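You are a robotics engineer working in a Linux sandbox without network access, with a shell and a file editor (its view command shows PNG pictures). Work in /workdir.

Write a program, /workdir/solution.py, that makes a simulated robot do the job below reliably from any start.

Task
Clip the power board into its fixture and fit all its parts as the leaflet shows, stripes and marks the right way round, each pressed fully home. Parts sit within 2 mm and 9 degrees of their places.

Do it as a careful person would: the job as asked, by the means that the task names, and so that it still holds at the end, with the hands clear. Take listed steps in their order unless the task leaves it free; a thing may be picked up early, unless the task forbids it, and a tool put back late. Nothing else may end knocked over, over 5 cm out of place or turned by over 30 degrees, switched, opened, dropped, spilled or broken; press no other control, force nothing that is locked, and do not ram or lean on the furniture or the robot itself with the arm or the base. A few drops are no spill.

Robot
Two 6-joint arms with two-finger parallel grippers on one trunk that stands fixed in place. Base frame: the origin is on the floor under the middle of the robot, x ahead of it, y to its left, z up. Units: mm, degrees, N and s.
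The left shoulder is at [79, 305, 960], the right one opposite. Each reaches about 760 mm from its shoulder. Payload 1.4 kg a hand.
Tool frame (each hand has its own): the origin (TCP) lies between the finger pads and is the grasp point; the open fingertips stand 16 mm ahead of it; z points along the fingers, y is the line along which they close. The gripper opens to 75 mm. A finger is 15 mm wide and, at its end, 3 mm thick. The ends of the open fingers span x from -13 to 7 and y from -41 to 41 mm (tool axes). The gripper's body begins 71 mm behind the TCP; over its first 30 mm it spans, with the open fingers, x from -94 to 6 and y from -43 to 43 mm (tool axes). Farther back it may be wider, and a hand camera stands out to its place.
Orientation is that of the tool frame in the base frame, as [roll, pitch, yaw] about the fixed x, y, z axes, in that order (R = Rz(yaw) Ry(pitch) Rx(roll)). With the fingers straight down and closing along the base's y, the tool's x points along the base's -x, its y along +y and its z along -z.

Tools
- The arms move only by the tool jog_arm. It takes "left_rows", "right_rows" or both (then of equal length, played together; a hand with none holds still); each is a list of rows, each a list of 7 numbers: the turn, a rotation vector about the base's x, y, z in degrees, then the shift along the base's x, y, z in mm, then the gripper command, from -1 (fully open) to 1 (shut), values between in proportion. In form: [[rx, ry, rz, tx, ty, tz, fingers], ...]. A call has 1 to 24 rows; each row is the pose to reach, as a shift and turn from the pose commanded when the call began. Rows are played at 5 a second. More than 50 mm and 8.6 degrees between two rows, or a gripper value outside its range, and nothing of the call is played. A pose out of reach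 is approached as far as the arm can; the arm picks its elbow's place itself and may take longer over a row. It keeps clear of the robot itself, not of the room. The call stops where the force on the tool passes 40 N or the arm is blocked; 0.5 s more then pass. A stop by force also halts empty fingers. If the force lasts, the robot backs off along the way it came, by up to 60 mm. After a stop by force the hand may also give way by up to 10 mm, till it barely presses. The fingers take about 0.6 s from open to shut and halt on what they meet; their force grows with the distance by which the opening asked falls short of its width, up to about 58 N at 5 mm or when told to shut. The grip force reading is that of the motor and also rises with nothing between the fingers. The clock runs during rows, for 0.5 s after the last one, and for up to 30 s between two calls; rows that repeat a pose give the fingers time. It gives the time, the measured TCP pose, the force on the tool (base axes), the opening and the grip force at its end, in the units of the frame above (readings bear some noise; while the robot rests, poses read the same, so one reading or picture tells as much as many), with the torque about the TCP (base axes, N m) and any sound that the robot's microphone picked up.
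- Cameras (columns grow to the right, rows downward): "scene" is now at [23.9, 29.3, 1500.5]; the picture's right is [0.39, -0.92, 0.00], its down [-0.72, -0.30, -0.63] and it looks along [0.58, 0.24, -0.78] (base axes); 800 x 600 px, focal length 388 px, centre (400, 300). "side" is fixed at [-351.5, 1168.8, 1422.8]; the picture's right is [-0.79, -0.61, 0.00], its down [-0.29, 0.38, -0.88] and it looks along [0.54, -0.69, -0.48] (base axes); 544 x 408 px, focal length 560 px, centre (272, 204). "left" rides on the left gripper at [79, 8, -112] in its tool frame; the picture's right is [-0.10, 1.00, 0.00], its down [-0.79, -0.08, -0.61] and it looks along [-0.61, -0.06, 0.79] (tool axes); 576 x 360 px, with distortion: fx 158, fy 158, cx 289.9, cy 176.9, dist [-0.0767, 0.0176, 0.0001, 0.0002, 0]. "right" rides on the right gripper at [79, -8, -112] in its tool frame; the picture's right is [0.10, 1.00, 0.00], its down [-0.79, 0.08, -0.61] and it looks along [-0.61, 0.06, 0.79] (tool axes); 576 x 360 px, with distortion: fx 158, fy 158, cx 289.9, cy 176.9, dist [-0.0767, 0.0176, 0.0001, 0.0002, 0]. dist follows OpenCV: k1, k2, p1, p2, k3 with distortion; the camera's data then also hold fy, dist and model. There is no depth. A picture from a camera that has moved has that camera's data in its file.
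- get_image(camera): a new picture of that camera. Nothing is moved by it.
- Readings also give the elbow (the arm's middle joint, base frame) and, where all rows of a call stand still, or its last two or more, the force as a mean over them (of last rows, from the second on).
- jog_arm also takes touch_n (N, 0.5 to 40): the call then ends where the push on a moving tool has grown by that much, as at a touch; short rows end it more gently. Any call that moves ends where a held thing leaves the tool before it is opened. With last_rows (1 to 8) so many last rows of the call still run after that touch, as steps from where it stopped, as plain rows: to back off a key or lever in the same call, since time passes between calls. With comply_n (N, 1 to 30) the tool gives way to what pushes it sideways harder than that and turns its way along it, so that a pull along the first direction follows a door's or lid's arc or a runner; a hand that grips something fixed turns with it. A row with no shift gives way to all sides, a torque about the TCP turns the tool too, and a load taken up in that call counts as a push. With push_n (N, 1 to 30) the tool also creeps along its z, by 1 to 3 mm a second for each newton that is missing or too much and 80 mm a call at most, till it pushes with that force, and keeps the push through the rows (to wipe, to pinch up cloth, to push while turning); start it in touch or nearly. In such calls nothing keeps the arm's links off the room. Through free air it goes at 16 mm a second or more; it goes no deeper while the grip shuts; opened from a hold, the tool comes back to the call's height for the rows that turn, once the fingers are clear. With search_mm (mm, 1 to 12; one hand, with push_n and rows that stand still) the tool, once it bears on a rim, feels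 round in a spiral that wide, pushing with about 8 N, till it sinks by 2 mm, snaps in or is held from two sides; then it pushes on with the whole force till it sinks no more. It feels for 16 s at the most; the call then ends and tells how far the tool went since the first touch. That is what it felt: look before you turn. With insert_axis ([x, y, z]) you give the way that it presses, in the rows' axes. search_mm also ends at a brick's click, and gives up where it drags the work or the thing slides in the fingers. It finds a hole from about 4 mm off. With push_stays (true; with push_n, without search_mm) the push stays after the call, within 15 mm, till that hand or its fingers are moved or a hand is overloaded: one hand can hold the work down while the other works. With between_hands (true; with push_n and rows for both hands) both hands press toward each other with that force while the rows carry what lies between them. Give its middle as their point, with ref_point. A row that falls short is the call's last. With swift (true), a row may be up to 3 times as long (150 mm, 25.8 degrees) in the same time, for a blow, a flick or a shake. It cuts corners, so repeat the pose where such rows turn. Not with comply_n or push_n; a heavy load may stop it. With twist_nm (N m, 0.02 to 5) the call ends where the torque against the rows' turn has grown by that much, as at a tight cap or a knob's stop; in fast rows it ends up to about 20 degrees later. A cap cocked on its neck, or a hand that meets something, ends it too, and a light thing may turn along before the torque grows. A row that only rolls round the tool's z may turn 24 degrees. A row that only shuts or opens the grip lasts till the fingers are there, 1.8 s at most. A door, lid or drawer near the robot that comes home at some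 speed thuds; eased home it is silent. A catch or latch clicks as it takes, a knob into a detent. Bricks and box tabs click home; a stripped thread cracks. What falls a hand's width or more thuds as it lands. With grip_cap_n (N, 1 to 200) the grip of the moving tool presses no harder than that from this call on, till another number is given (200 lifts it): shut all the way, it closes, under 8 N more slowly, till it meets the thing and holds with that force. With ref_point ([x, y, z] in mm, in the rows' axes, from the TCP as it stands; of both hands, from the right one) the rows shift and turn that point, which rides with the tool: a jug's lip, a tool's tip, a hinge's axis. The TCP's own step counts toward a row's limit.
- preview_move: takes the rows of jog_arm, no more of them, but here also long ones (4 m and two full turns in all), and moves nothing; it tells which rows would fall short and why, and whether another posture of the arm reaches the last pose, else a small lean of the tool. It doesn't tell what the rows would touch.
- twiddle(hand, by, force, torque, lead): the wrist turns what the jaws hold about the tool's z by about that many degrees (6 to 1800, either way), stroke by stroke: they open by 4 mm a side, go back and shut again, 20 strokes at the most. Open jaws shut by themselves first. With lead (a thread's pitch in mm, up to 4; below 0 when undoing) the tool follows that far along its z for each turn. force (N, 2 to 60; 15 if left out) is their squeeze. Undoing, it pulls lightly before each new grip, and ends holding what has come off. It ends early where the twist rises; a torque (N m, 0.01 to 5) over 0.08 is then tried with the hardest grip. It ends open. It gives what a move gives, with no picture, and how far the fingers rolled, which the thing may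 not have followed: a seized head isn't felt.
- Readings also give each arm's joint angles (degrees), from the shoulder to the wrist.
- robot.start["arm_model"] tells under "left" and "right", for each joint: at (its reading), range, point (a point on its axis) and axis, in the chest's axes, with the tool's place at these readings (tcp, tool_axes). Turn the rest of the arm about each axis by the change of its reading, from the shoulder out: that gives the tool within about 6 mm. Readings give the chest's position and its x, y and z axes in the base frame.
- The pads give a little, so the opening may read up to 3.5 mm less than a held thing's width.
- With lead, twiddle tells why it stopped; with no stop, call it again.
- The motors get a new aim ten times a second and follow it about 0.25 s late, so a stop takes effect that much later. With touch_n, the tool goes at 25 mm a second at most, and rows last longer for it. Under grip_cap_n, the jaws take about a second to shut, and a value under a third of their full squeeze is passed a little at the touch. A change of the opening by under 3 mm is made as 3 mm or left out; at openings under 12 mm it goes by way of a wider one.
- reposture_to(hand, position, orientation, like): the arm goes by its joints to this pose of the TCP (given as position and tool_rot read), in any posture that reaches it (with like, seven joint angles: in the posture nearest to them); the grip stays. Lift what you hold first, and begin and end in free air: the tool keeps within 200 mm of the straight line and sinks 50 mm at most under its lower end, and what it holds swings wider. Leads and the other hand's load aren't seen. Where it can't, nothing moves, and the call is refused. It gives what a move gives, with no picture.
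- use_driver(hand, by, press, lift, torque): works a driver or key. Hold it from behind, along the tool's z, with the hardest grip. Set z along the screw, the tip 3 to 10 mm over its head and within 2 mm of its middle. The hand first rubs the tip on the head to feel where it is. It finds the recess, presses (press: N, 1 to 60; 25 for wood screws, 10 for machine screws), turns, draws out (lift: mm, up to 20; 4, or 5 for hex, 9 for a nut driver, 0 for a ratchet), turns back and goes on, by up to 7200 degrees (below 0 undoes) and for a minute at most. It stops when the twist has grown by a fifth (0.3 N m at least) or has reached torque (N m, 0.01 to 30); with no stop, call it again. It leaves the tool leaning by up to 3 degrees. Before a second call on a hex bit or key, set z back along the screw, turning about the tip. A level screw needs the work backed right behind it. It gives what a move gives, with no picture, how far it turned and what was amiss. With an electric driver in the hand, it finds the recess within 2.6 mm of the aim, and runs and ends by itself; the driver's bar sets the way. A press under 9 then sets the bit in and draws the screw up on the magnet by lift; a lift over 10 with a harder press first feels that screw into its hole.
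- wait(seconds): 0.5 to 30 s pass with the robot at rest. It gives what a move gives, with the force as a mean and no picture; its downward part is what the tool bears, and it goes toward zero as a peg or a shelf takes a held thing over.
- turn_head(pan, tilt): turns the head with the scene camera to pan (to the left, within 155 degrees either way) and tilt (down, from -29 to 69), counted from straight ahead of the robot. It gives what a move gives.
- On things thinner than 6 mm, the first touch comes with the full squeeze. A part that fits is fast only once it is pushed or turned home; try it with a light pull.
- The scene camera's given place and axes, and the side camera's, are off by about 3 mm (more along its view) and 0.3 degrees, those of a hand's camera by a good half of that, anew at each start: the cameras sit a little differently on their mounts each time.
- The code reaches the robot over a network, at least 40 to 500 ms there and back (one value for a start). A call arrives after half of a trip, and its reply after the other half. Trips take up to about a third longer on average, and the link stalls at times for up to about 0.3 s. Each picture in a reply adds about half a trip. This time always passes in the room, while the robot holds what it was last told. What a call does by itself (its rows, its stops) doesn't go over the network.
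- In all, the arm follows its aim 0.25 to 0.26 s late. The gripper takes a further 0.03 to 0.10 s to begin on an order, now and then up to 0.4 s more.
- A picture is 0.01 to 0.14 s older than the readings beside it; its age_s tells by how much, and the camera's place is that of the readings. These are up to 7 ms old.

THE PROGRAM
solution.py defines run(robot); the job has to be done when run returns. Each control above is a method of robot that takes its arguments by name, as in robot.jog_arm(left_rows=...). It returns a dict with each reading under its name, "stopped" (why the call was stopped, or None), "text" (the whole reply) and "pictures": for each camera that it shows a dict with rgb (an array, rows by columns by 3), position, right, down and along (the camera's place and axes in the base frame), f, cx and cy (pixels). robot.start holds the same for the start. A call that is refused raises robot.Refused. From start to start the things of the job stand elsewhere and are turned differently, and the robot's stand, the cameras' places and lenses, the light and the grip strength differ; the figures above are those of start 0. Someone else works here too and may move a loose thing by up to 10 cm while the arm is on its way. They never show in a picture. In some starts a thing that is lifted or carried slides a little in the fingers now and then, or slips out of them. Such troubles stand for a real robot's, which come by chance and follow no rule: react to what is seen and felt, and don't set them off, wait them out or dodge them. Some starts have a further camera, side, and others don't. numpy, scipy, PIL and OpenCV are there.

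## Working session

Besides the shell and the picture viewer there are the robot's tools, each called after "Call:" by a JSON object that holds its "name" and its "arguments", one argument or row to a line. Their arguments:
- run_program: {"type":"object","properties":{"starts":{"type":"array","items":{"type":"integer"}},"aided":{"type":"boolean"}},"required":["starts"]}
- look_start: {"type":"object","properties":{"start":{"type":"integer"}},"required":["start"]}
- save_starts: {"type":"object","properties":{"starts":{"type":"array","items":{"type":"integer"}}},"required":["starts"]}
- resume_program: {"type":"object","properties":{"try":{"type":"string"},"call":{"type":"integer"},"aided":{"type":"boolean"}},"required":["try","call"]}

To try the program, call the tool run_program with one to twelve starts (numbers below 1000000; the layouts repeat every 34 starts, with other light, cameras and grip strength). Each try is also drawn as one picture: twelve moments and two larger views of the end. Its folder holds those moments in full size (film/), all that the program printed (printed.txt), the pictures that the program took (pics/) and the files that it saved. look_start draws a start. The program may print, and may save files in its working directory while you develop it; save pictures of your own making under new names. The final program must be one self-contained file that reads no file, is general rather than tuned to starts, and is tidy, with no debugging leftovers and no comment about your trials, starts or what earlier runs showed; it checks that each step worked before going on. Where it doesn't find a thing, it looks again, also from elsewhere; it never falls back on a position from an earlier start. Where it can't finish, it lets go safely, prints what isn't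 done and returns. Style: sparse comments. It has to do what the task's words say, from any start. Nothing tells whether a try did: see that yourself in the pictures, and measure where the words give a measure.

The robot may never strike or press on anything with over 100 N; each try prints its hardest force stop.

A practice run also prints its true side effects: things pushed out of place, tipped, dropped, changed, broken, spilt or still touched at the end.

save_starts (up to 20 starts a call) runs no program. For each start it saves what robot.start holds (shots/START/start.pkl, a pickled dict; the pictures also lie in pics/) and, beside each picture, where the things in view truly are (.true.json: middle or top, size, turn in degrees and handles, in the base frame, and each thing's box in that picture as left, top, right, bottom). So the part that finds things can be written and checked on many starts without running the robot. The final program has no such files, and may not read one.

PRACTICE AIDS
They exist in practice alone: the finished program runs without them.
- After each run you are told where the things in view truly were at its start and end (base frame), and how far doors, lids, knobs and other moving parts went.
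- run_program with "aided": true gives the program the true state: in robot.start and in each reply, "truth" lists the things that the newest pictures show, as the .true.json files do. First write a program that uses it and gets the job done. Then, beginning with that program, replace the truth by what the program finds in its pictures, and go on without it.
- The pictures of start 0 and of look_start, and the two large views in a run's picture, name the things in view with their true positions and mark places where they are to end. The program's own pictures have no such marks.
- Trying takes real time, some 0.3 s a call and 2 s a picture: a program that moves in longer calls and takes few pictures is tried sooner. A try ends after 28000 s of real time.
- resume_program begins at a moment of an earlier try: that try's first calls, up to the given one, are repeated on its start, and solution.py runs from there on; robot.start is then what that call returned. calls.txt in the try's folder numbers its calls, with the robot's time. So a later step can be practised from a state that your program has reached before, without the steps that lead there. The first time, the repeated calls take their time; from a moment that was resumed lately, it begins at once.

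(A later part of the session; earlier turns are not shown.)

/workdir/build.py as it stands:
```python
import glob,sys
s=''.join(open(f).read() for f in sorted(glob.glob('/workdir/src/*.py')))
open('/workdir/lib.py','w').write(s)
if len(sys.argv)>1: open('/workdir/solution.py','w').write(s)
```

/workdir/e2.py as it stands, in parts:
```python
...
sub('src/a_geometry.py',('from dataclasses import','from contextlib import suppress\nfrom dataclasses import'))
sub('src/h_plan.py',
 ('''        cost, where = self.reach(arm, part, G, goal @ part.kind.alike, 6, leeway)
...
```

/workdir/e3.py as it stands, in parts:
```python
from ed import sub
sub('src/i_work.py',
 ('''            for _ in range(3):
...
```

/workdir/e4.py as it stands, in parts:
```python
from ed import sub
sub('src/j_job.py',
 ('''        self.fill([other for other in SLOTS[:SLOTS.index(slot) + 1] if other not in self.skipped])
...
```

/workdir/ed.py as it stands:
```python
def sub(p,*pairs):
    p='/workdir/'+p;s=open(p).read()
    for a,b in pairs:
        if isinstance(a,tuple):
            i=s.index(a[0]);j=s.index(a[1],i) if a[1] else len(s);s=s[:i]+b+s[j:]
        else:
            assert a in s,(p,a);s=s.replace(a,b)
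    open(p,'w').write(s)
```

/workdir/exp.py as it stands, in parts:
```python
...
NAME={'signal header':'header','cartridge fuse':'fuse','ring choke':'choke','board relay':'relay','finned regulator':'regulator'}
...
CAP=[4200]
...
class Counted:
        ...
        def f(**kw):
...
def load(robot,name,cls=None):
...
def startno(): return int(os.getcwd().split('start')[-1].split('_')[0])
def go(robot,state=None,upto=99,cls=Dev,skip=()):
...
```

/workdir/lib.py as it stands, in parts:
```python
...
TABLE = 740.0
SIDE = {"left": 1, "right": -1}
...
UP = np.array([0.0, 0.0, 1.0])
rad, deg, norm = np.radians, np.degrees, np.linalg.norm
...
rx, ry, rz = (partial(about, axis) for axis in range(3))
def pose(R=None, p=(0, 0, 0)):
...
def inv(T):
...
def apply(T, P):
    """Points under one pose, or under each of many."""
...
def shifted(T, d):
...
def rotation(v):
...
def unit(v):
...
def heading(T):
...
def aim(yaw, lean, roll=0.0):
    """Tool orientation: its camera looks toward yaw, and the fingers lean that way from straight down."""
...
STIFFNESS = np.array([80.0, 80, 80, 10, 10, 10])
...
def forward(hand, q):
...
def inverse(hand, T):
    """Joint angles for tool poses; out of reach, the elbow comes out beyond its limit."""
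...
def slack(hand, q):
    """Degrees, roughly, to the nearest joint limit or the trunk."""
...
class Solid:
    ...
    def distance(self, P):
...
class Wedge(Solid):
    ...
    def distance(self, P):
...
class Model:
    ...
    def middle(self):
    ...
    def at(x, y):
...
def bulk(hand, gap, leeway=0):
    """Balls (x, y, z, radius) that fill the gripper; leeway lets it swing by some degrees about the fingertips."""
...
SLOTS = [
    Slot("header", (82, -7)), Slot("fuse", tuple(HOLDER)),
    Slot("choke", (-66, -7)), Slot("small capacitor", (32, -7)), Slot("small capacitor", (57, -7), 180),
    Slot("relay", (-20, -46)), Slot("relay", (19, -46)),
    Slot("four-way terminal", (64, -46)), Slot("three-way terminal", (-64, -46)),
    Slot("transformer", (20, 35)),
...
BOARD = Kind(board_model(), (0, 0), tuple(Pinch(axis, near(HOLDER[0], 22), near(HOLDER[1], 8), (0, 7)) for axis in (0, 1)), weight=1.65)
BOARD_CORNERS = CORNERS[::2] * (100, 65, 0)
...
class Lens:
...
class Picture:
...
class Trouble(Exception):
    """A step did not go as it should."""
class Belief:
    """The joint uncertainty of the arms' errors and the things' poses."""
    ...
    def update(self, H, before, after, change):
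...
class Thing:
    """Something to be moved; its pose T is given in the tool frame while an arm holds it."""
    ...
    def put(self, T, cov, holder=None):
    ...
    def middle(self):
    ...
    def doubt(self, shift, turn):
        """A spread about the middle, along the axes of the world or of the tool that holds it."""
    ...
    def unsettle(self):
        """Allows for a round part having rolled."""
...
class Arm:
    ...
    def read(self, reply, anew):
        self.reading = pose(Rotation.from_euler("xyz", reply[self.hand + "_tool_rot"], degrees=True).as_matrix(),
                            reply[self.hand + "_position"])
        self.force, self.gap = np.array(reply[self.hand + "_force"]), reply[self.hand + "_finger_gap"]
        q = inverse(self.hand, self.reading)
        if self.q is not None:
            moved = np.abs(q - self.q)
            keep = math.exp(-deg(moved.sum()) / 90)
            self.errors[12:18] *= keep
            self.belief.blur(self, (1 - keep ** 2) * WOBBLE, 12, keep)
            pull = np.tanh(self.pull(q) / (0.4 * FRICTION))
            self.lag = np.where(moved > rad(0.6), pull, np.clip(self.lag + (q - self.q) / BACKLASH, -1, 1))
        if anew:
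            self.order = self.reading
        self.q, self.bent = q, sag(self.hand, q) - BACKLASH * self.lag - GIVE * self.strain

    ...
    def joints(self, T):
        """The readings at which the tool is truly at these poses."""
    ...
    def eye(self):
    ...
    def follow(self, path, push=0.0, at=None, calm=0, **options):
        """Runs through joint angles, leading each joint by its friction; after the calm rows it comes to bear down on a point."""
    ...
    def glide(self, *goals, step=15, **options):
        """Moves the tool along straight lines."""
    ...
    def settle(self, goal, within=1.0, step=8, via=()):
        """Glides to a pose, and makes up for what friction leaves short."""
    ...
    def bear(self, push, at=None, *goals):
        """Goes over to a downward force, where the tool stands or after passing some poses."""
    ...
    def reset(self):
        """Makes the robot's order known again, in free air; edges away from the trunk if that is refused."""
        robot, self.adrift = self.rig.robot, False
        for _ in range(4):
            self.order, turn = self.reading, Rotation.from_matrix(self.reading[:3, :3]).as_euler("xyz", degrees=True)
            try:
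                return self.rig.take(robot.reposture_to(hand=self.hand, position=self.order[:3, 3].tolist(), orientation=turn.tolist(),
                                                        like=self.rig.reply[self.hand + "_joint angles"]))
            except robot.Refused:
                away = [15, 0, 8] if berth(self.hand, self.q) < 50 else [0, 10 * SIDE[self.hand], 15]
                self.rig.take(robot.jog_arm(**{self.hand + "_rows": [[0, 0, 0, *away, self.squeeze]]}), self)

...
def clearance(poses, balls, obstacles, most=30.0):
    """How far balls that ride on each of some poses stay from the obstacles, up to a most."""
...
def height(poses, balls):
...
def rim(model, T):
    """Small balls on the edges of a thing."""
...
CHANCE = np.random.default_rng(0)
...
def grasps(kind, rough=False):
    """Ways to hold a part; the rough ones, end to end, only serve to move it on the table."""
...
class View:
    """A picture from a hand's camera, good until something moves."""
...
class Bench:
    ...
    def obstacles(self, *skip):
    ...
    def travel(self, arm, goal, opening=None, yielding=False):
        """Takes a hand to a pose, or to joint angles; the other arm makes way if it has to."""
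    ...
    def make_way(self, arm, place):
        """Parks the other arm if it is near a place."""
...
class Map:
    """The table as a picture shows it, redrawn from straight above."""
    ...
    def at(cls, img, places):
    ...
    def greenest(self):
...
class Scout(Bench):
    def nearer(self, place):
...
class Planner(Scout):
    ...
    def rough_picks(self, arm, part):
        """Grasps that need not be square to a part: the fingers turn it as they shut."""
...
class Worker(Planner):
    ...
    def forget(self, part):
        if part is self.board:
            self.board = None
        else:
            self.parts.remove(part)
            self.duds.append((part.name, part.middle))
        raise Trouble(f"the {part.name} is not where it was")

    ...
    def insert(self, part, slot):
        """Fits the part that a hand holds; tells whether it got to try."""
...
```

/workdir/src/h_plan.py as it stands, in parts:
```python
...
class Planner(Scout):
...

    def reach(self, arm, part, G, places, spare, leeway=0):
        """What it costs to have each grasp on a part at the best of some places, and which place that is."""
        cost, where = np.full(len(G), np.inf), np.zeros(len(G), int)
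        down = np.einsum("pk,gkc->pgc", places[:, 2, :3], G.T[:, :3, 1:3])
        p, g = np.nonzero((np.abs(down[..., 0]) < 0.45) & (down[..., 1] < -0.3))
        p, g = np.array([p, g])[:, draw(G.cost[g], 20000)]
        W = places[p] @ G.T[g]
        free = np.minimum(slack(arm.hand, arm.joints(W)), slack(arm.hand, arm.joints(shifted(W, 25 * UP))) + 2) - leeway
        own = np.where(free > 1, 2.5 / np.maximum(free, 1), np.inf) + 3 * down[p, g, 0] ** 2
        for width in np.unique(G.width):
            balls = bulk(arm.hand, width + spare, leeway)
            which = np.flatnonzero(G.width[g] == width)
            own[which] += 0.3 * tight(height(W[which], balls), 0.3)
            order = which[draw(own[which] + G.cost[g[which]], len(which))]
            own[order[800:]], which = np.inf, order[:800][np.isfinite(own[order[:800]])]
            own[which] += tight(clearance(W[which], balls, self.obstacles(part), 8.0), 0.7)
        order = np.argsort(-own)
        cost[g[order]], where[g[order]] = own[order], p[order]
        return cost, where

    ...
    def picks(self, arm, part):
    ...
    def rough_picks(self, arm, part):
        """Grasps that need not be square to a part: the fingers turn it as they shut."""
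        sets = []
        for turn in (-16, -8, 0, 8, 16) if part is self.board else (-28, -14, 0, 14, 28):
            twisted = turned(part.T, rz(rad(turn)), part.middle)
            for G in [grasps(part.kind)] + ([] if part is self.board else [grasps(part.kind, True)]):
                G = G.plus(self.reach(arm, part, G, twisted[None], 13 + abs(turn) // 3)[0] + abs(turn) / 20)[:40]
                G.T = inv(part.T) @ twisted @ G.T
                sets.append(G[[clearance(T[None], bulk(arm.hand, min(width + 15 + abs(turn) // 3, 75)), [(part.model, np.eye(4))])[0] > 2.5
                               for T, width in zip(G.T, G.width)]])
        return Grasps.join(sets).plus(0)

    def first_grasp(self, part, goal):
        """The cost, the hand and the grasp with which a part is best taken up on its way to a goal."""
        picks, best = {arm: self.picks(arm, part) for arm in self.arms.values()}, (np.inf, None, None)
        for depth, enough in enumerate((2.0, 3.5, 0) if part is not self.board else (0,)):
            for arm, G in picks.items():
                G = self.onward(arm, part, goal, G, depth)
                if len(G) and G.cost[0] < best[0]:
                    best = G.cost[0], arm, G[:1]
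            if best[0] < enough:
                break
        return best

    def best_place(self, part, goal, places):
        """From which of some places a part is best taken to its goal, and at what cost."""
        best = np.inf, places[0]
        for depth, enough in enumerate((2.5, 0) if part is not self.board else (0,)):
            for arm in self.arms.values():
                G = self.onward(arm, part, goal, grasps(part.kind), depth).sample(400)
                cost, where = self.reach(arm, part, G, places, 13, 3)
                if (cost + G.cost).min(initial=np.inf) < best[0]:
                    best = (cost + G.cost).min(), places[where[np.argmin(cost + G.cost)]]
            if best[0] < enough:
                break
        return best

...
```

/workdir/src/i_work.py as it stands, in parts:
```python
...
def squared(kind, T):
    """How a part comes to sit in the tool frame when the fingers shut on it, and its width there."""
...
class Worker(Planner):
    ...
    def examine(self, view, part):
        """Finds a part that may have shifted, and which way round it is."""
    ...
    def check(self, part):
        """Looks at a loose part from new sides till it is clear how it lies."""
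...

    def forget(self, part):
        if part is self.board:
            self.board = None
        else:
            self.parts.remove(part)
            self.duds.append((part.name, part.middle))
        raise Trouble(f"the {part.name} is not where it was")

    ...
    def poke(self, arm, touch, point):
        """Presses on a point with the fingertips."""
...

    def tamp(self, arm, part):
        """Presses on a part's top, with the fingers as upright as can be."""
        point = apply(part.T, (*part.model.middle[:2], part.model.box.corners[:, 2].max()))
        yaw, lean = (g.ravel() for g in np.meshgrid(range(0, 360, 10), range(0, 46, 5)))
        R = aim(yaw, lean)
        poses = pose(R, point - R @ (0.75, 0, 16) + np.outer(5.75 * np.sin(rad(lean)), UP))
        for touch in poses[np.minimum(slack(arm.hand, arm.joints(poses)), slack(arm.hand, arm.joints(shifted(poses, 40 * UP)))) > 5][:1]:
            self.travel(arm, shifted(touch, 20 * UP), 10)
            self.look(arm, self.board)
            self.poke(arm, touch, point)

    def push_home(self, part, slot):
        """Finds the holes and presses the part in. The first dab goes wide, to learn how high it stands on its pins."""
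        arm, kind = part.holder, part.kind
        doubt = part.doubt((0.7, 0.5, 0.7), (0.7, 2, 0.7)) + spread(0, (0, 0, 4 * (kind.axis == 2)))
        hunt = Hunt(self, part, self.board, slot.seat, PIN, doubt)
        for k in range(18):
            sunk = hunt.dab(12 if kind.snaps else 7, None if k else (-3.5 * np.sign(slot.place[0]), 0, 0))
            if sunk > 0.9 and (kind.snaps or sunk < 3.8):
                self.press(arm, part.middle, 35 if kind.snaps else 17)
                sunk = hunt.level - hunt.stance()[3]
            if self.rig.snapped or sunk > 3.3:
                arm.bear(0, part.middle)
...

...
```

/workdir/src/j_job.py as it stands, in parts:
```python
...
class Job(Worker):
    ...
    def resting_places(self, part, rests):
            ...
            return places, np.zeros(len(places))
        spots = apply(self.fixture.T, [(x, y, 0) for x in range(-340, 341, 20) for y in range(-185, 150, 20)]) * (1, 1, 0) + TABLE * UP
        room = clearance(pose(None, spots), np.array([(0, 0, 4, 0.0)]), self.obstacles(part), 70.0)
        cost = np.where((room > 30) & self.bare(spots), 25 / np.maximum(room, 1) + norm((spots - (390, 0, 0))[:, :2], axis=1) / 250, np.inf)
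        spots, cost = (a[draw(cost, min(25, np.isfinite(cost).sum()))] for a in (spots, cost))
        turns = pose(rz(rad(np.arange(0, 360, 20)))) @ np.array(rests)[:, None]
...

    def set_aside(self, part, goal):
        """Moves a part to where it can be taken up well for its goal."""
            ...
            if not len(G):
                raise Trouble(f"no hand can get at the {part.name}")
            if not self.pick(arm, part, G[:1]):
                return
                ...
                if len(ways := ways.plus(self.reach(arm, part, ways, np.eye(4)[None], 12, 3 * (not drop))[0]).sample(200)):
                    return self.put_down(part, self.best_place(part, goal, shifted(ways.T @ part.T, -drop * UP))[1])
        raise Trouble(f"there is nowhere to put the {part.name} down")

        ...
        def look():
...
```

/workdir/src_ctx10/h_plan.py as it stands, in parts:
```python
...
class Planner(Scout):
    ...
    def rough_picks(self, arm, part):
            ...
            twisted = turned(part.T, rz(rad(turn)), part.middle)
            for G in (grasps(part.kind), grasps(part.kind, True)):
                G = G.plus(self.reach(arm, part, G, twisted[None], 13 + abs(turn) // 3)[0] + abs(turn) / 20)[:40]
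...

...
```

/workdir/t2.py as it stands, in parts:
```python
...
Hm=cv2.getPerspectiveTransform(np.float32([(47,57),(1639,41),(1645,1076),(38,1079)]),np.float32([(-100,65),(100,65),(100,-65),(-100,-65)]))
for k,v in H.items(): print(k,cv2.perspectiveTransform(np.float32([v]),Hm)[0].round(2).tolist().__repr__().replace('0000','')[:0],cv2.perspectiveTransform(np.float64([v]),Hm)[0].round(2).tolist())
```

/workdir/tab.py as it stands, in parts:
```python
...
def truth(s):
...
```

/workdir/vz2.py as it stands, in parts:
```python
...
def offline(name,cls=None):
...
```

View /workdir/v/a.jpg

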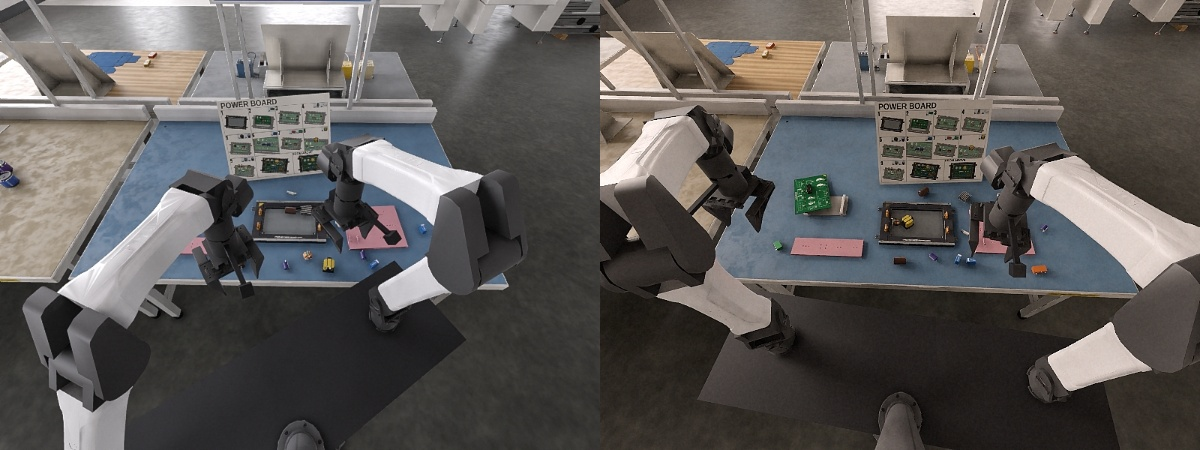

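```bash
cd /workdir && cat > t73.py <<'E'
from vz2 import *
from tab import truth
for s in range(34):
    T=[t for t in truth(s) if 'centre' in t];o=[]
    for t in T:
        c=t['centre'];d=math.hypot(c[0]-60,abs(c[1])-300)
        if d>610 and NAME.get(t['name'],t['name']) in (*KINDS,'board') or c[0]<215 and NAME.get(t['name'],t['name']) in KINDS: o.append((t['name'][:9],[int(x) for x in c],round(d)))
    n=sum(NAME.get(t['name'],t['name']) in KINDS for t in T)
    print(s,n,int(any(t['name']=='board' for t in T)),*o)
d=pickle.load(open('shots/31/start.pkl','rb'))['pictures']['scene']
R=Rotation.from_matrix(np.stack([d["right"], d["down"], d["along"]], 1)).as_matrix()
m=Map(Picture(Lens(d),d['rgb'],pose(R,d['position'])));print(m.greenest())
E
python t73.py
```

```text
0 13 0 ('small cap', [657, -78, 748], 637) ('finned re', [671, 148, 751], 630)
1 13 0 ('three-way', [633, -29, 747], 634) ('finned re', [214, -460, 751], 222) ('cartridge', [194, -394, 745], 164)
2 13 0 ('small cap', [694, -66, 748], 676)
3 13 0
4 13 0 ('board rel', [199, -202, 753], 170)
5 13 0 ('finned re', [640, -94, 751], 615)
6 13 0 ('board rel', [639, -75, 753], 621) ('transform', [673, -147, 759], 632) ('large cap', [623, 46, 752], 618)
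7 13 0
8 13 0 ('small cap', [615, -12, 748], 625) ('finned re', [727, 20, 751], 723)
9 13 0 ('transform', [680, -126, 759], 644)
10 13 0 ('transform', [662, -180, 759], 614) ('large cap', [646, 59, 752], 634)
11 13 0 ('three-way', [155, 577, 747], 293) ('large cap', [184, 330, 752], 128) ('finned re', [619, -37, 751], 618)
12 13 0 ('signal he', [712, -151, 746], 669) ('transform', [653, 60, 759], 640) ('finned re', [669, -96, 751], 642)
13 13 0 ('board rel', [210, -429, 753], 198)
14 13 0 ('board rel', [210, -25, 753], 313) ('ring chok', [211, 374, 756], 168)
15 13 0 ('four-way ', [198, -418, 747], 182)
16 13 0 ('transform', [658, -448, 759], 616)
17 13 0
18 13 0 ('transform', [609, 11, 759], 620)
19 13 0
20 13 0 ('finned re', [639, 27, 751], 640)
21 13 0 ('transform', [764, -194, 759], 712) ('four-way ', [693, -236, 747], 636)
22 13 0 ('small cap', [631, -46, 748], 625) ('board rel', [656, -131, 753], 619) ('finned re', [627, 38, 751], 625)
23 13 0 ('transform', [653, -25, 759], 654)
24 13 0 ('small cap', [684, -143, 748], 643)
25 13 0 ('board rel', [213, -187, 753], 190) ('three-way', [210, 141, 747], 219)
26 13 0 ('small cap', [706, -103, 748], 675) ('board rel', [693, -303, 753], 633)
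27 13 0 ('small cap', [639, 94, 748], 615)
28 13 0 ('signal he', [206, 93, 746], 253) ('three-way', [191, 347, 747], 139)
29 13 0
30 13 0 ('signal he', [675, -37, 746], 669) ('small cap', [679, 104, 748], 649) ('transform', [720, -126, 759], 683)
31 13 0 ('signal he', [682, -290, 746], 622) ('large cap', [653, 12, 752], 659) ('finned re', [652, -152, 751], 610)
32 13 0 ('board rel', [616, -31, 753], 618)
33 13 0 ('small cap', [665, -193, 748], 614) ('board rel', [684, -303, 753], 624)
[583. 441. 749.]
```

```bash
cd /workdir && cat > t74.py <<'E'
from vz2 import *
from tab import truth
b=offline('041_start13/state76')
def posed(kind,t):
    best=None
    for rest in kind.rests:
        if abs(deg(math.acos(np.clip(rest[2,2],-1,1)))-t['tilt'])>30: continue
        T=pose(rz(rad(t['yaw'])-heading(rest)))@rest;c=apply(T,kind.model.box.centre);e=abs(c[2]+740-t['centre'][2])
        if best is None or e<best[0]-.5: best=e,shifted(T,t['centre']-c)
    return best and best[1]
for arm in b.arms.values(): arm.errors[:]=0
b.furniture=[];b.leaflet=[];b.props=[];b.unknown=[];b.fixture.T=pose(None,(2000,0,750));b.board.T=pose(None,(2000,0,750))
for s in range(34):
    T=[t for t in truth(s) if NAME.get(t['name'],t['name']) in KINDS]
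    b.parts=[Thing(Belief(),n,KINDS[n],P,np.eye(6)) for t in T for n in [NAME.get(t['name'],t['name'])] if (P:=posed(KINDS[n],t)) is not None]
    for p in b.parts:
        c=p.middle;d=math.hypot(c[0]-60,abs(c[1])-300)
        if d>660 or c[0]<215:
            print(s,p.name,c.round(),round(d),[(len(G),round(G.cost.min(initial=99),1)) for arm in b.arms.values() for G in [b.rough_picks(arm,p)]],flush=True)
E
python t74.py | sed 's/np.float64//g'
```

```text
1 regulator [ 212. -459.  750.] 220 [(0, (99.0)), (400, (0.6))]
1 fuse [ 194. -394.  745.] 164 [(0, (99.0)), (47, (0.9))]
2 small capacitor [692. -64. 748.] 675 [(0, (99.0)), (122, (1.6))]
4 relay [ 199. -202.  755.] 170 [(120, (1.0)), (200, (0.4))]
8 regulator [725.  21. 750.] 722 [(7, (1.3)), (0, (99.0))]
11 three-way terminal [157. 578. 747.] 294 [(400, (0.4)), (0, (99.0))]
11 large capacitor [183. 328. 752.] 126 [(265, (1.5)), (0, (99.0))]
12 header [ 711. -149.  748.] 669 [(0, (99.0)), (3, (3.2))]
13 relay [ 210. -429.  755.] 198 [(0, (99.0)), (200, (0.4))]
14 relay [210. -25. 755.] 313 [(200, (0.3)), (200, (0.3))]
14 choke [211. 374. 758.] 168 [(200, (0.5)), (2, (3.2))]
15 four-way terminal [ 197. -416.  747.] 180 [(0, (99.0)), (339, (0.9))]
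21 transformer [ 764. -194.  761.] 712 [(0, (99.0)), (99, (0.5))]
25 relay [ 213. -187.  755.] 190 [(80, (1.8)), (200, (0.4))]
25 three-way terminal [209. 143. 747.] 217 [(320, (0.8)), (119, (1.3))]
26 small capacitor [ 704. -102.  748.] 674 [(0, (99.0)), (110, (2.2))]
28 header [205.  95. 748.] 251 [(120, (1.8)), (126, (2.1))]
28 three-way terminal [190. 348. 747.] 138 [(240, (1.3)), (0, (99.0))]
30 header [676. -38. 748.] 670 [(19, (1.6)), (4, (3.2))]
30 transformer [ 720. -126.  761.] 683 [(0, (99.0)), (200, (0.3))]
```

```bash
cd /workdir && cat > e5.py <<'E'
from ed import sub
sub('src/i_work.py',
 (('    def tamp(self','    def push_home(self'),'''    def tamp(self, arm, part):
        """Presses on a part's top."""
        point = apply(part.T, (*part.model.middle[:2], part.model.box.corners[:, 2].max()))
        for touch in self.touches(arm, part, point)[:1]:
            self.travel(arm, shifted(touch, 20 * UP), 10)
            self.look(arm, self.board)
            self.poke(arm, touch, point)

'''),
 ('''    def forget(self, part):''','''    def drag(self, part):
        """Draws a thing that can't be gripped where it lies nearer, with the fingertips on its top."""
        arm = self.nearer(part.middle)
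        way = unit(((60, 300 * SIDE[arm.hand], 0) - part.middle) * (1, 1, 0))

        def top():
            line = part.middle + 45 * way * (part is self.board) + np.outer(np.arange(40, -40, -0.25), UP)
            gaps = part.model.distance(apply(inv(part.T), line))
            return line[np.argmax(gaps < max(gaps.min(), 0) + 0.3)]

        point = top()
        if not len(touches := self.touches(arm, part, point)):
            raise Trouble(f"no hand can get at the {part.name}")
        self.make_way(arm, point)
        self.travel(arm, shifted(touches[0], 25 * UP), 4)
        if self.examine(View(self, arm), part) and norm(top() - point) < 12:
            touch = shifted(touches[0], top() - point)
            arm.settle(shifted(touch, 6 * UP), 2)
            arm.bear(3, None, *[shifted(touch, z * UP) for z in (4, 2, 0, -2)])
            arm.follow([arm.joints(shifted(touch, d * way - 2 * UP)) for d in range(0, 46, 3)], 3)
            arm.glide(arm.tool, shifted(arm.tool, 30 * UP), step=10)
            part.put(shifted(part.T, 30 * way), part.doubt((10, 10, 3), (4, 4, 8)))
            part.unsettle()
        self.check(part)

    def forget(self, part):'''))
sub('src/h_plan.py',
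 ('''    def first_grasp(self''','''    def touches(self, arm, part, point):
        """Tool poses with the fingertips on a point of a part, the most upright first."""
        yaw, lean = (g.ravel() for g in np.meshgrid(range(0, 360, 10), range(0, 56, 3)))
        R = aim(yaw, lean)
        poses, balls = pose(R, point - R @ (0.75, 0, 16) + np.outer(5.75 * np.sin(rad(lean)), UP)), bulk(arm.hand, 10)
        free = np.minimum(*(slack(arm.hand, arm.joints(shifted(poses, z * UP))) for z in (0, 30)))
        good = (free > 3) & (np.minimum(height(poses, balls), clearance(poses, balls, self.obstacles(part))) > 1.5)
        return poses[good][np.argsort((lean + 60 / np.maximum(free, 1))[good])]

    def first_grasp(self'''))
sub('src/j_job.py',
 ('''                raise Trouble(f"no hand can get at the {part.name}")
''','''                return self.drag(part)
'''))
E
python e5.py && python build.py && cat > mock.py <<'E'
from vz2 import *
class Mock:
    Refused=KeyError
    def __init__(s,b):
        s.start={'t':0};s.T={h:a.order for h,a in b.arms.items()};s.gap={h:a.gap for h,a in b.arms.items()};s.t=0;s.b=b;s.width=None
        s.pics=pickle.load(open('/workdir/shots/0/start.pkl','rb'))['pictures']
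    def reply(s):
        r=dict(t=s.t,text='',stopped=None)
        for h,T in s.T.items():
            r.update({h+'_position':T[:3,3],h+'_tool_rot':Rotation.from_matrix(T[:3,:3]).as_euler('xyz',degrees=True),h+'_force':[0,0,0],h+'_finger_gap':s.gap[h],h+'_joint angles':[0]*7})
        return r
    def jog_arm(s,**k):
        for h,a in s.b.arms.items():
            if h+'_rows' in k:
                json.dumps(k);r=k[h+'_rows'][-1];s.t+=len(k[h+'_rows'])/5+.8
                q=inverse(h,pose(rotation(rad(r[:3]))@a.order[:3,:3],a.order[:3,3]+r[3:6]))
                s.T[h]=forward(h,q-np.clip(a.lead,-a.friction,a.friction)-a.droop-a.strain/STIFFNESS);s.gap[h]=37.5*(1-r[6]) or s.width or 0
        return s.reply()
    def reposture_to(s,**k): return s.reply()
    def turn_head(s,**k): return s.reply()
    def preview_move(s,**k): json.dumps(k);print('preview');return s.reply()
    def get_image(s,camera): return dict(s.reply(),pictures=s.pics)
def mocked(name):
    b=offline(name);m=Mock(b);b.rig.robot=Counted(m);b.rig.reply=m.reply();b.note=lambda *a:0;b.mark=print
    for p in b.parts: p.credit=0
    os.makedirs('/tmp/mock',exist_ok=True);os.chdir('/tmp/mock')
    def seize(arm,part): m.width=squared(part.kind,inv(arm.tool)@part.world)[1];return Job.seize(b,arm,part)
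    b.seize=seize;b.examine=lambda *a:True;b.unmoved=lambda *a:True;View.observe=lambda *a:True;View.glance=lambda s,t:t.world
    for p in b.parts+[b.board]: p.rivals=[]
    return b
E
grep '== ' runs/041_start7/log.txt | cut -c1-60; cat > t75.py <<'E'
from mock import *
def t(f,*a):
    try: f(*a);print('ok',f.__name__)
    except Trouble as e: print('trouble',f.__name__,e)
b=mocked('041_start13/state76');t(b.lay_board)
b=mocked('041_start7/state'+sys.argv[1])
for k in (0,1,11):
    t(b.go_on_to,SLOTS[k]);t(b.recover);t(b.let_go)
t(b.tamp,b.arms['left'],b.parts[0]);b.fill=lambda s:0;t(b.look_over)
E
n=$(grep '== 19' runs/041_start7/log.txt | sed 's/.*call \([0-9]*\).*/\1/'); time python t75.py $n 2>&1 | cut -c1-150 | awk '!/dab|press|preview/ || c++<14' | head -70
```

```text
0 == 0 find the things call 0 cpu 0 MB 130
75 == 1 empty the fixture call 37 cpu 18 MB 198
158 == 2 lay the board in call 67 cpu 44 MB 198
231 == 3 shut a clip call 115 cpu 53 MB 224
247 == 4 shut a clip call 127 cpu 54 MB 224
266 == 5 shut a clip call 139 cpu 55 MB 224
305 == 6 shut a clip call 161 cpu 56 MB 224
322 == 7 look round call 172 cpu 56 MB 224
439 == 19 fit the large capacitor call 203 cpu 128 MB 224
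570 == 20 fit the large capacitor call 273 cpu 146 MB 243
914 == 21 take the hands clear call 486 cpu 177 MB 268
921 == end call 488 cpu 177 MB 268
plan board inf None None
plan board inf None None
preview
plan board inf None None
trouble lay_board no hand can get at the board
preview
plan header inf None None
preview
plan header 0.8451164540110546 left (np.int64(24), array([ -9. ,   0. ,  19.7,   0. , 132.2,   0. ]))
preview
  gauged [ -8.9   0.   20.   -0.  132.2  -0. ] moved [0. 0. 0. 0. 0. 0.]
plan header 0.20386947079112583 inf None
preview
  dab 1 [-3.5  0.   0. ] [-3.5 -0.1 -0.   3.1] 3.0610285476852823
  dab 2 [-0.   0.1  0. ] [0.  0.1 0.  1.1] 3.0610285476852823
  press 8 [0 0 0] [82.1 -6.8  1.2]
  press 17 [0 0 0] [82.1 -6.8  1.2]
  press 0 [0 0 0] [81.4 -7.2 -0.3]
  sits False 0 [ -0.3  -0.7  -1.5 -11.5   4.9   0.3] 40
  sits False 0 [ 0.3 -0.6 -1.5 -7.9  3.5  1.3] 40
  sits False 0 [ 0.3 -0.6 -1.5 -7.9  3.5  1.3] 40
preview
  sits False 0 [ 0.6 -1.   0.3 -8.   0.   1.5] 40
preview
  sits False 0 [ 0.6 -1.1  0.3 -8.   0.3  1.6] 40
trouble go_on_to the header doesn't sit right
ok recover
ok let_go
preview
plan fuse 1.6050363055866201 left (np.int64(38), array([  0. , -12.4,   8.3, -91.3,  91.3,  51.9]))
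preview
  gauged [ -0.  -12.4   8.3 -91.3  91.3  51.9] moved [0. 0. 0. 0. 0. 0.]
plan fuse 0.40799974744363066 inf None
  sits False 1 [-2.6 -0.3 -3.7  2.3  0.  -0.7] 40
  sits False 1 [-0.6 -0.1 -1.1  4.2  1.  -2.6] 40
  sits False 1 [-0.6  0.  -1.2  4.9  1.4 -2.6] 40
  sits False 1 [ 1.4 -0.7  3.9  0.8  5.1 -0. ] 40
  sits False 1 [ 1.5 -0.8  4.1  0.9  4.7 -0. ] 40
trouble go_on_to the fuse doesn't sit right
ok recover
ok let_go
plan large capacitor 1.844148875464483 right (np.int64(25), array([ -5.8,  11.4,   6.2,  74.1, -45.5,  97.6]))
  gauged [ -5.7  11.3   6.2  74.1 -45.5  97.6] moved [0. 0. 0. 0. 0. 0.]
plan large capacitor inf 1.3881192051983486 None
  gauged [ -3.   -2.5  31.7 -49.9 135.1  16.9] moved [0. 0. 0. 0. 0. 0.]
plan large capacitor 0.10404037950579045 inf None
trouble go_on_to the large capacitor doesn't go in
ok recover
ok let_go
ok tamp
ok look_over
real	0m27.320s
user	0m44.660s
sys	0m0.396s
```

```bash
cd /workdir && cat > t72.py <<'E'
from vz2 import *
b=offline('041_start13/state76');part=b.board;G=grasps(part.kind)
for m,T in b.obstacles(part): print(m.box.half,apply(T,m.box.centre).round(),round(deg(heading(T))),end=';')
print()
arm=b.arms['left'];way=unit(((60,300,0)-part.middle)*(1,1,0))
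for d in (0,30,60):
    W=shifted(part.T,d*way)@G.T;down=W[:,2,1:3]
    s=slack(arm.hand,arm.joints(W));s2=slack(arm.hand,arm.joints(shifted(W,25*UP)))+2
    h=np.where(G.width>20,height(W,bulk(arm.hand,57)),height(W,bulk(arm.hand,29)))
    k=np.flatnonzero((s>0)&(h>0));print(d,len(k))
    for i in k[np.argsort(-np.minimum(s,h)[k])][:3]:
        balls=bulk(arm.hand,G.width[i]+13,0)
        print('   ',G.width[i],down[i]*10,round(s[i],1),round(s2[i],1),h[i].round(),[round(float(clearance(W[i][None],balls,[o])[0])) for o in b.obstacles(part)])
E
python t72.py; ls runs/041_start13/odd*; python - <<'E'
import cv2,glob
i=cv2.imread(sorted(glob.glob('/workdir/runs/041_start13/odd*'))[0]);cv2.imwrite('/workdir/v/a.jpg',i[:420])
E
```

```text
[135. 414. 725.] [ 25.   0. 725.] 0;[100.  90.   9.] [ 335. -531.  749.] -118;[120.   32.    4.5] [576.  32. 745.] -122;[75. 45. 11.] [770. -37. 751.] -91;[211.  78. 133.] [ 804. -403.  869.] -114;[100.   85.   18.5] [728.  40. 730.] 77;[20. 20. 16.] [ 292. -310.  756.] 0;[20. 20. 16.] [ 574. -574.  756.] 0;[20. 20. 16.] [ 355. -266.  756.] 0;[20. 20. 16.] [446. -63. 756.] 0;[20. 20. 16.] [481.  39. 756.] 0;[20. 20. 16.] [ 408. -432.  756.] 0;[20. 20. 16.] [ 545. -561.  756.] 0;[20. 20. 16.] [ 625. -358.  756.] 0;[20. 20. 16.] [ 214. -428.  756.] 0;[20. 20. 16.] [ 260. -425.  756.] 0;[20. 20. 16.] [ 274. -282.  756.] 0;[20. 20. 16.] [ 360. -186.  756.] 0;[20. 20. 16.] [ 221. -456.  756.] 0;[20. 20. 16.] [ 258. -312.  756.] 0;[20. 20. 16.] [479. -68. 756.] 0;[146.  90.   8.] [ 510. -284.  747.] -122;[11.4  4.9  7.8] [ 540. -174.  759.] 148;[11.4  4.9  7.8] [ 595. -208.  759.] -32;[11.4  4.9  7.8] [ 426. -360.  759.] 148;[11.4  4.9  7.8] [ 480. -393.  759.] -32;[12.5 12.5 22.6] [ 401. -102.  752.] -85;
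0 48
    44 [-0.  -5.8] 8.3 11.1 8.0 [30, 30, -1, 12, 30, 4, 30, 30, 30, 30, 30, 30, 30, 30, 30, 30, 30, 30, 30, 30, 30, 30, 30, 30, 30, 30, 30]
    44 [-0. -6.] 7.9 10.7 10.0 [30, 30, 1, 13, 30, 3, 30, 30, 30, 30, 30, 30, 30, 30, 30, 30, 30, 30, 30, 30, 30, 30, 30, 30, 30, 30, 30]
    44 [-0.  -5.8] 8.7 11.6 7.0 [30, 30, -2, 11, 30, 3, 30, 30, 30, 30, 30, 30, 30, 30, 30, 30, 30, 30, 30, 30, 30, 30, 30, 30, 30, 30, 30]
30 179
    44 [-0.  -6.5] 18.0 20.0 14.0 [30, 30, 18, 25, 30, 10, 30, 30, 30, 30, 30, 30, 30, 30, 30, 30, 30, 30, 30, 30, 30, 30, 30, 30, 30, 30, 30]
    44 [-0.  -6.6] 16.0 17.9 14.0 [30, 30, 20, 26, 30, 11, 30, 30, 30, 30, 30, 30, 30, 30, 30, 30, 30, 30, 30, 30, 30, 30, 30, 30, 30, 30, 30]
    44 [-0.  -6.1] 24.8 27.1 14.0 [30, 30, 12, 26, 30, 10, 30, 30, 30, 30, 30, 30, 30, 30, 30, 30, 30, 30, 30, 30, 30, 30, 30, 30, 30, 30, 30]
60 289
    44 [-0.  -6.5] 36.4 38.4 14.0 [30, 30, 25, 30, 30, 17, 30, 30, 30, 30, 25, 30, 30, 30, 30, 30, 30, 30, 30, 30, 30, 30, 30, 30, 30, 30, 30]
    44 [-0.  -6.6] 35.1 37.0 14.0 [30, 30, 25, 30, 30, 17, 30, 30, 30, 30, 26, 30, 30, 30, 30, 30, 30, 30, 30, 30, 30, 30, 30, 30, 30, 30, 30]
    44 [-0.  -6.1] 41.1 43.3 14.0 [30, 30, 23, 30, 30, 17, 30, 30, 30, 30, 23, 30, 30, 30, 30, 30, 30, 30, 30, 30, 30, 30, 30, 30, 30, 30, 30]
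runs/041_start13/odd001.jpg
runs/041_start13/odd029.jpg
```

View /workdir/v/a.jpg

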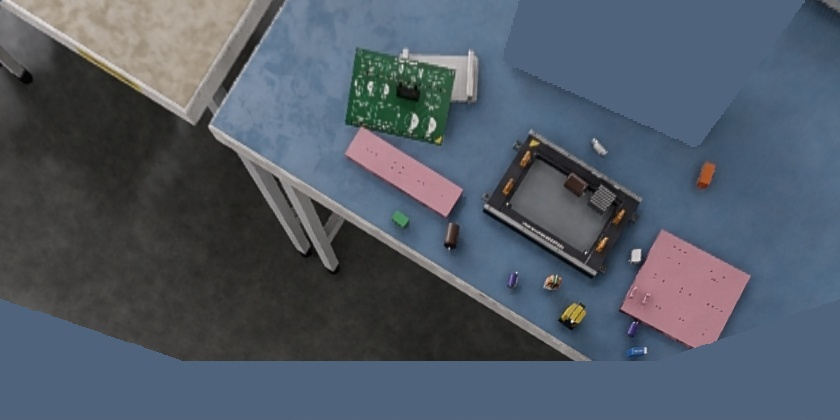

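```bash
cd /workdir && cat > e6.py <<'E'
from ed import sub
sub('src/h_plan.py',
 ('''        sets = []
        for turn in (-16, -8, 0, 8, 16) if part is self.board else (-28, -14, 0, 14, 28):''','''        if part is self.board:
            return self.picks(arm, part)
        sets = []
        for turn in (-28, -14, 0, 14, 28):'''),
 ('for G in [grasps(part.kind)] + ([] if part is self.board else [grasps(part.kind, True)]):','for G in (grasps(part.kind), grasps(part.kind, True)):'))
E
python e6.py && python build.py && cat > t75.py <<'E'
from mock import *
def t(f,*a):
    try: f(*a);print('ok',f.__name__)
    except Trouble as e: print('trouble',f.__name__,e)
for n in ('041_start13/state76','040_start13/state92'): b=mocked(n);t(b.lay_board)
E
python t75.py 2>&1 | cut -c1-150 | head -30
cat > solution.py <<'E'
import sys; sys.path.insert(0,'/workdir')
from exp import *
CAP[0]=1150
def run(robot): go(robot,skip={13:(),8:range(8,18),12:range(9,19),2:(8,10,13,14)}[startno()%34])
E
```

```text
plan board inf None None
preview
trouble lay_board there is nowhere to put the board down
Traceback (most recent call last):
  File "/workdir/t75.py", line 5, in <module>
    for n in ('041_start13/state76','040_start13/state92'): b=mocked(n);t(b.lay_board)
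                                                                        ~^^^^^^^^^^^^^
  File "/workdir/t75.py", line 3, in t
    try: f(*a);print('ok',f.__name__)
         ~^^^^
  File "/workdir/lib.py", line 2772, in lay_board
    self.check(board)
    ~~~~~~~~~~^^^^^^^
  File "/workdir/lib.py", line 2369, in check
    if not self.face(arm, part):
           ~~~~~~~~~^^^^^^^^^^^
  File "/workdir/lib.py", line 1772, in face
    self.travel(arm, T)
    ~~~~~~~~~~~^^^^^^^^
  File "/workdir/lib.py", line 1719, in travel
    if path is not None and arm.follow([*path, goal]):
                            ~~~~~~~~~~^^^^^^^^^^^^^^^
  File "/workdir/lib.py", line 1280, in follow
    most, last, orders = self.friction + BACKLASH, self.q - BACKLASH * self.lag - GIVE * self.strain, []
                         ^^^^^^^^^^^^^
AttributeError: 'Arm' object has no attribute 'friction'
```

```bash
cd /workdir && cat > e7.py <<'E'
from ed import sub
sub('src/j_job.py',
 (('''        if part is self.board:
            places = self.fixture.T @ pose(rz''','''        room = clearance(pose(None, spots)'''),'''        spots = apply(self.fixture.T, [(x, y, 0) for x in range(-340, 341, 20) for y in range(-185, 150, 20)]) * (1, 1, 0) + TABLE * UP
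        if part is self.board:
            return self.board_places(spots)
'''),
 ('''    def set_aside(self, part, goal):''','''    def board_places(self, spots):
        """The same for the board: across the fixture, on the table, or on what lies flat there."""
        across = self.fixture.T @ pose(rz(rad([s * a for s in (-1, 1) for a in range(60, 121, 15)])), (0, 0, 5.8))
        flat = pose(rz(CHANCE.uniform(0, 2 * math.pi, 4000)), CHANCE.choice(spots, 4000) + 1.6 * UP)
        flat = flat[np.all([Map.at(self.top, apply(flat, corner)) for corner in BOARD_CORNERS], 0)]
        things = [thing for thing in self.obstacles(self.board) if all(thing is not prop for prop in self.props)]
        low, high = (clearance(shifted(flat, z * UP), rim(BOARD.model, np.eye(4)), things, 8.0) > 6 for z in (0, 15))
        sets = across, flat[low & high], shifted(flat[~low & high], 9 * UP)
        return np.concatenate(sets), np.repeat((0, 1, 2), [len(places) for places in sets])

    def set_aside(self, part, goal):'''),
 ('''self.best_place(part, goal, shifted(ways.T @ part.T, -drop * UP))[1])''','''self.best_place(part, goal, shifted(ways.T @ part.T, -drop * UP), ways.cost / 2)[1])'''))
sub('src/h_plan.py',
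 ('def reach(self, arm, part, G, places, spare, leeway=0):','def reach(self, arm, part, G, places, spare, leeway=0, tolls=0):'),
 (''' + 3 * down[p, g, 0] ** 2
''',''' + 3 * down[p, g, 0] ** 2 + np.broadcast_to(tolls, len(places))[p]
'''),
 ('def best_place(self, part, goal, places):','def best_place(self, part, goal, places, tolls=0):'),
 ('self.reach(arm, part, G, places, 13, 3)','self.reach(arm, part, G, places, 13, 3, tolls - np.min(tolls))'))
E
python e7.py && python build.py && sed -i "s/,'040_start13\/state92'/,/" t75.py && time python t75.py 2>&1 | cut -c1-150 | head -30
```

```text
plan board inf None None
preview
plan board inf None None
plan board 0.4976229075819234 right (np.int64(16), array([-13. ,  -7. ,  12.6, 180. ,  -0. ,   1.6]))
  dab 1 [ 0.1 -0.  -0.1] [0.2 0.  0.  1.2] 1.1522892642190226
ok lay_board
real	0m14.832s
user	0m27.084s
sys	0m0.310s
```

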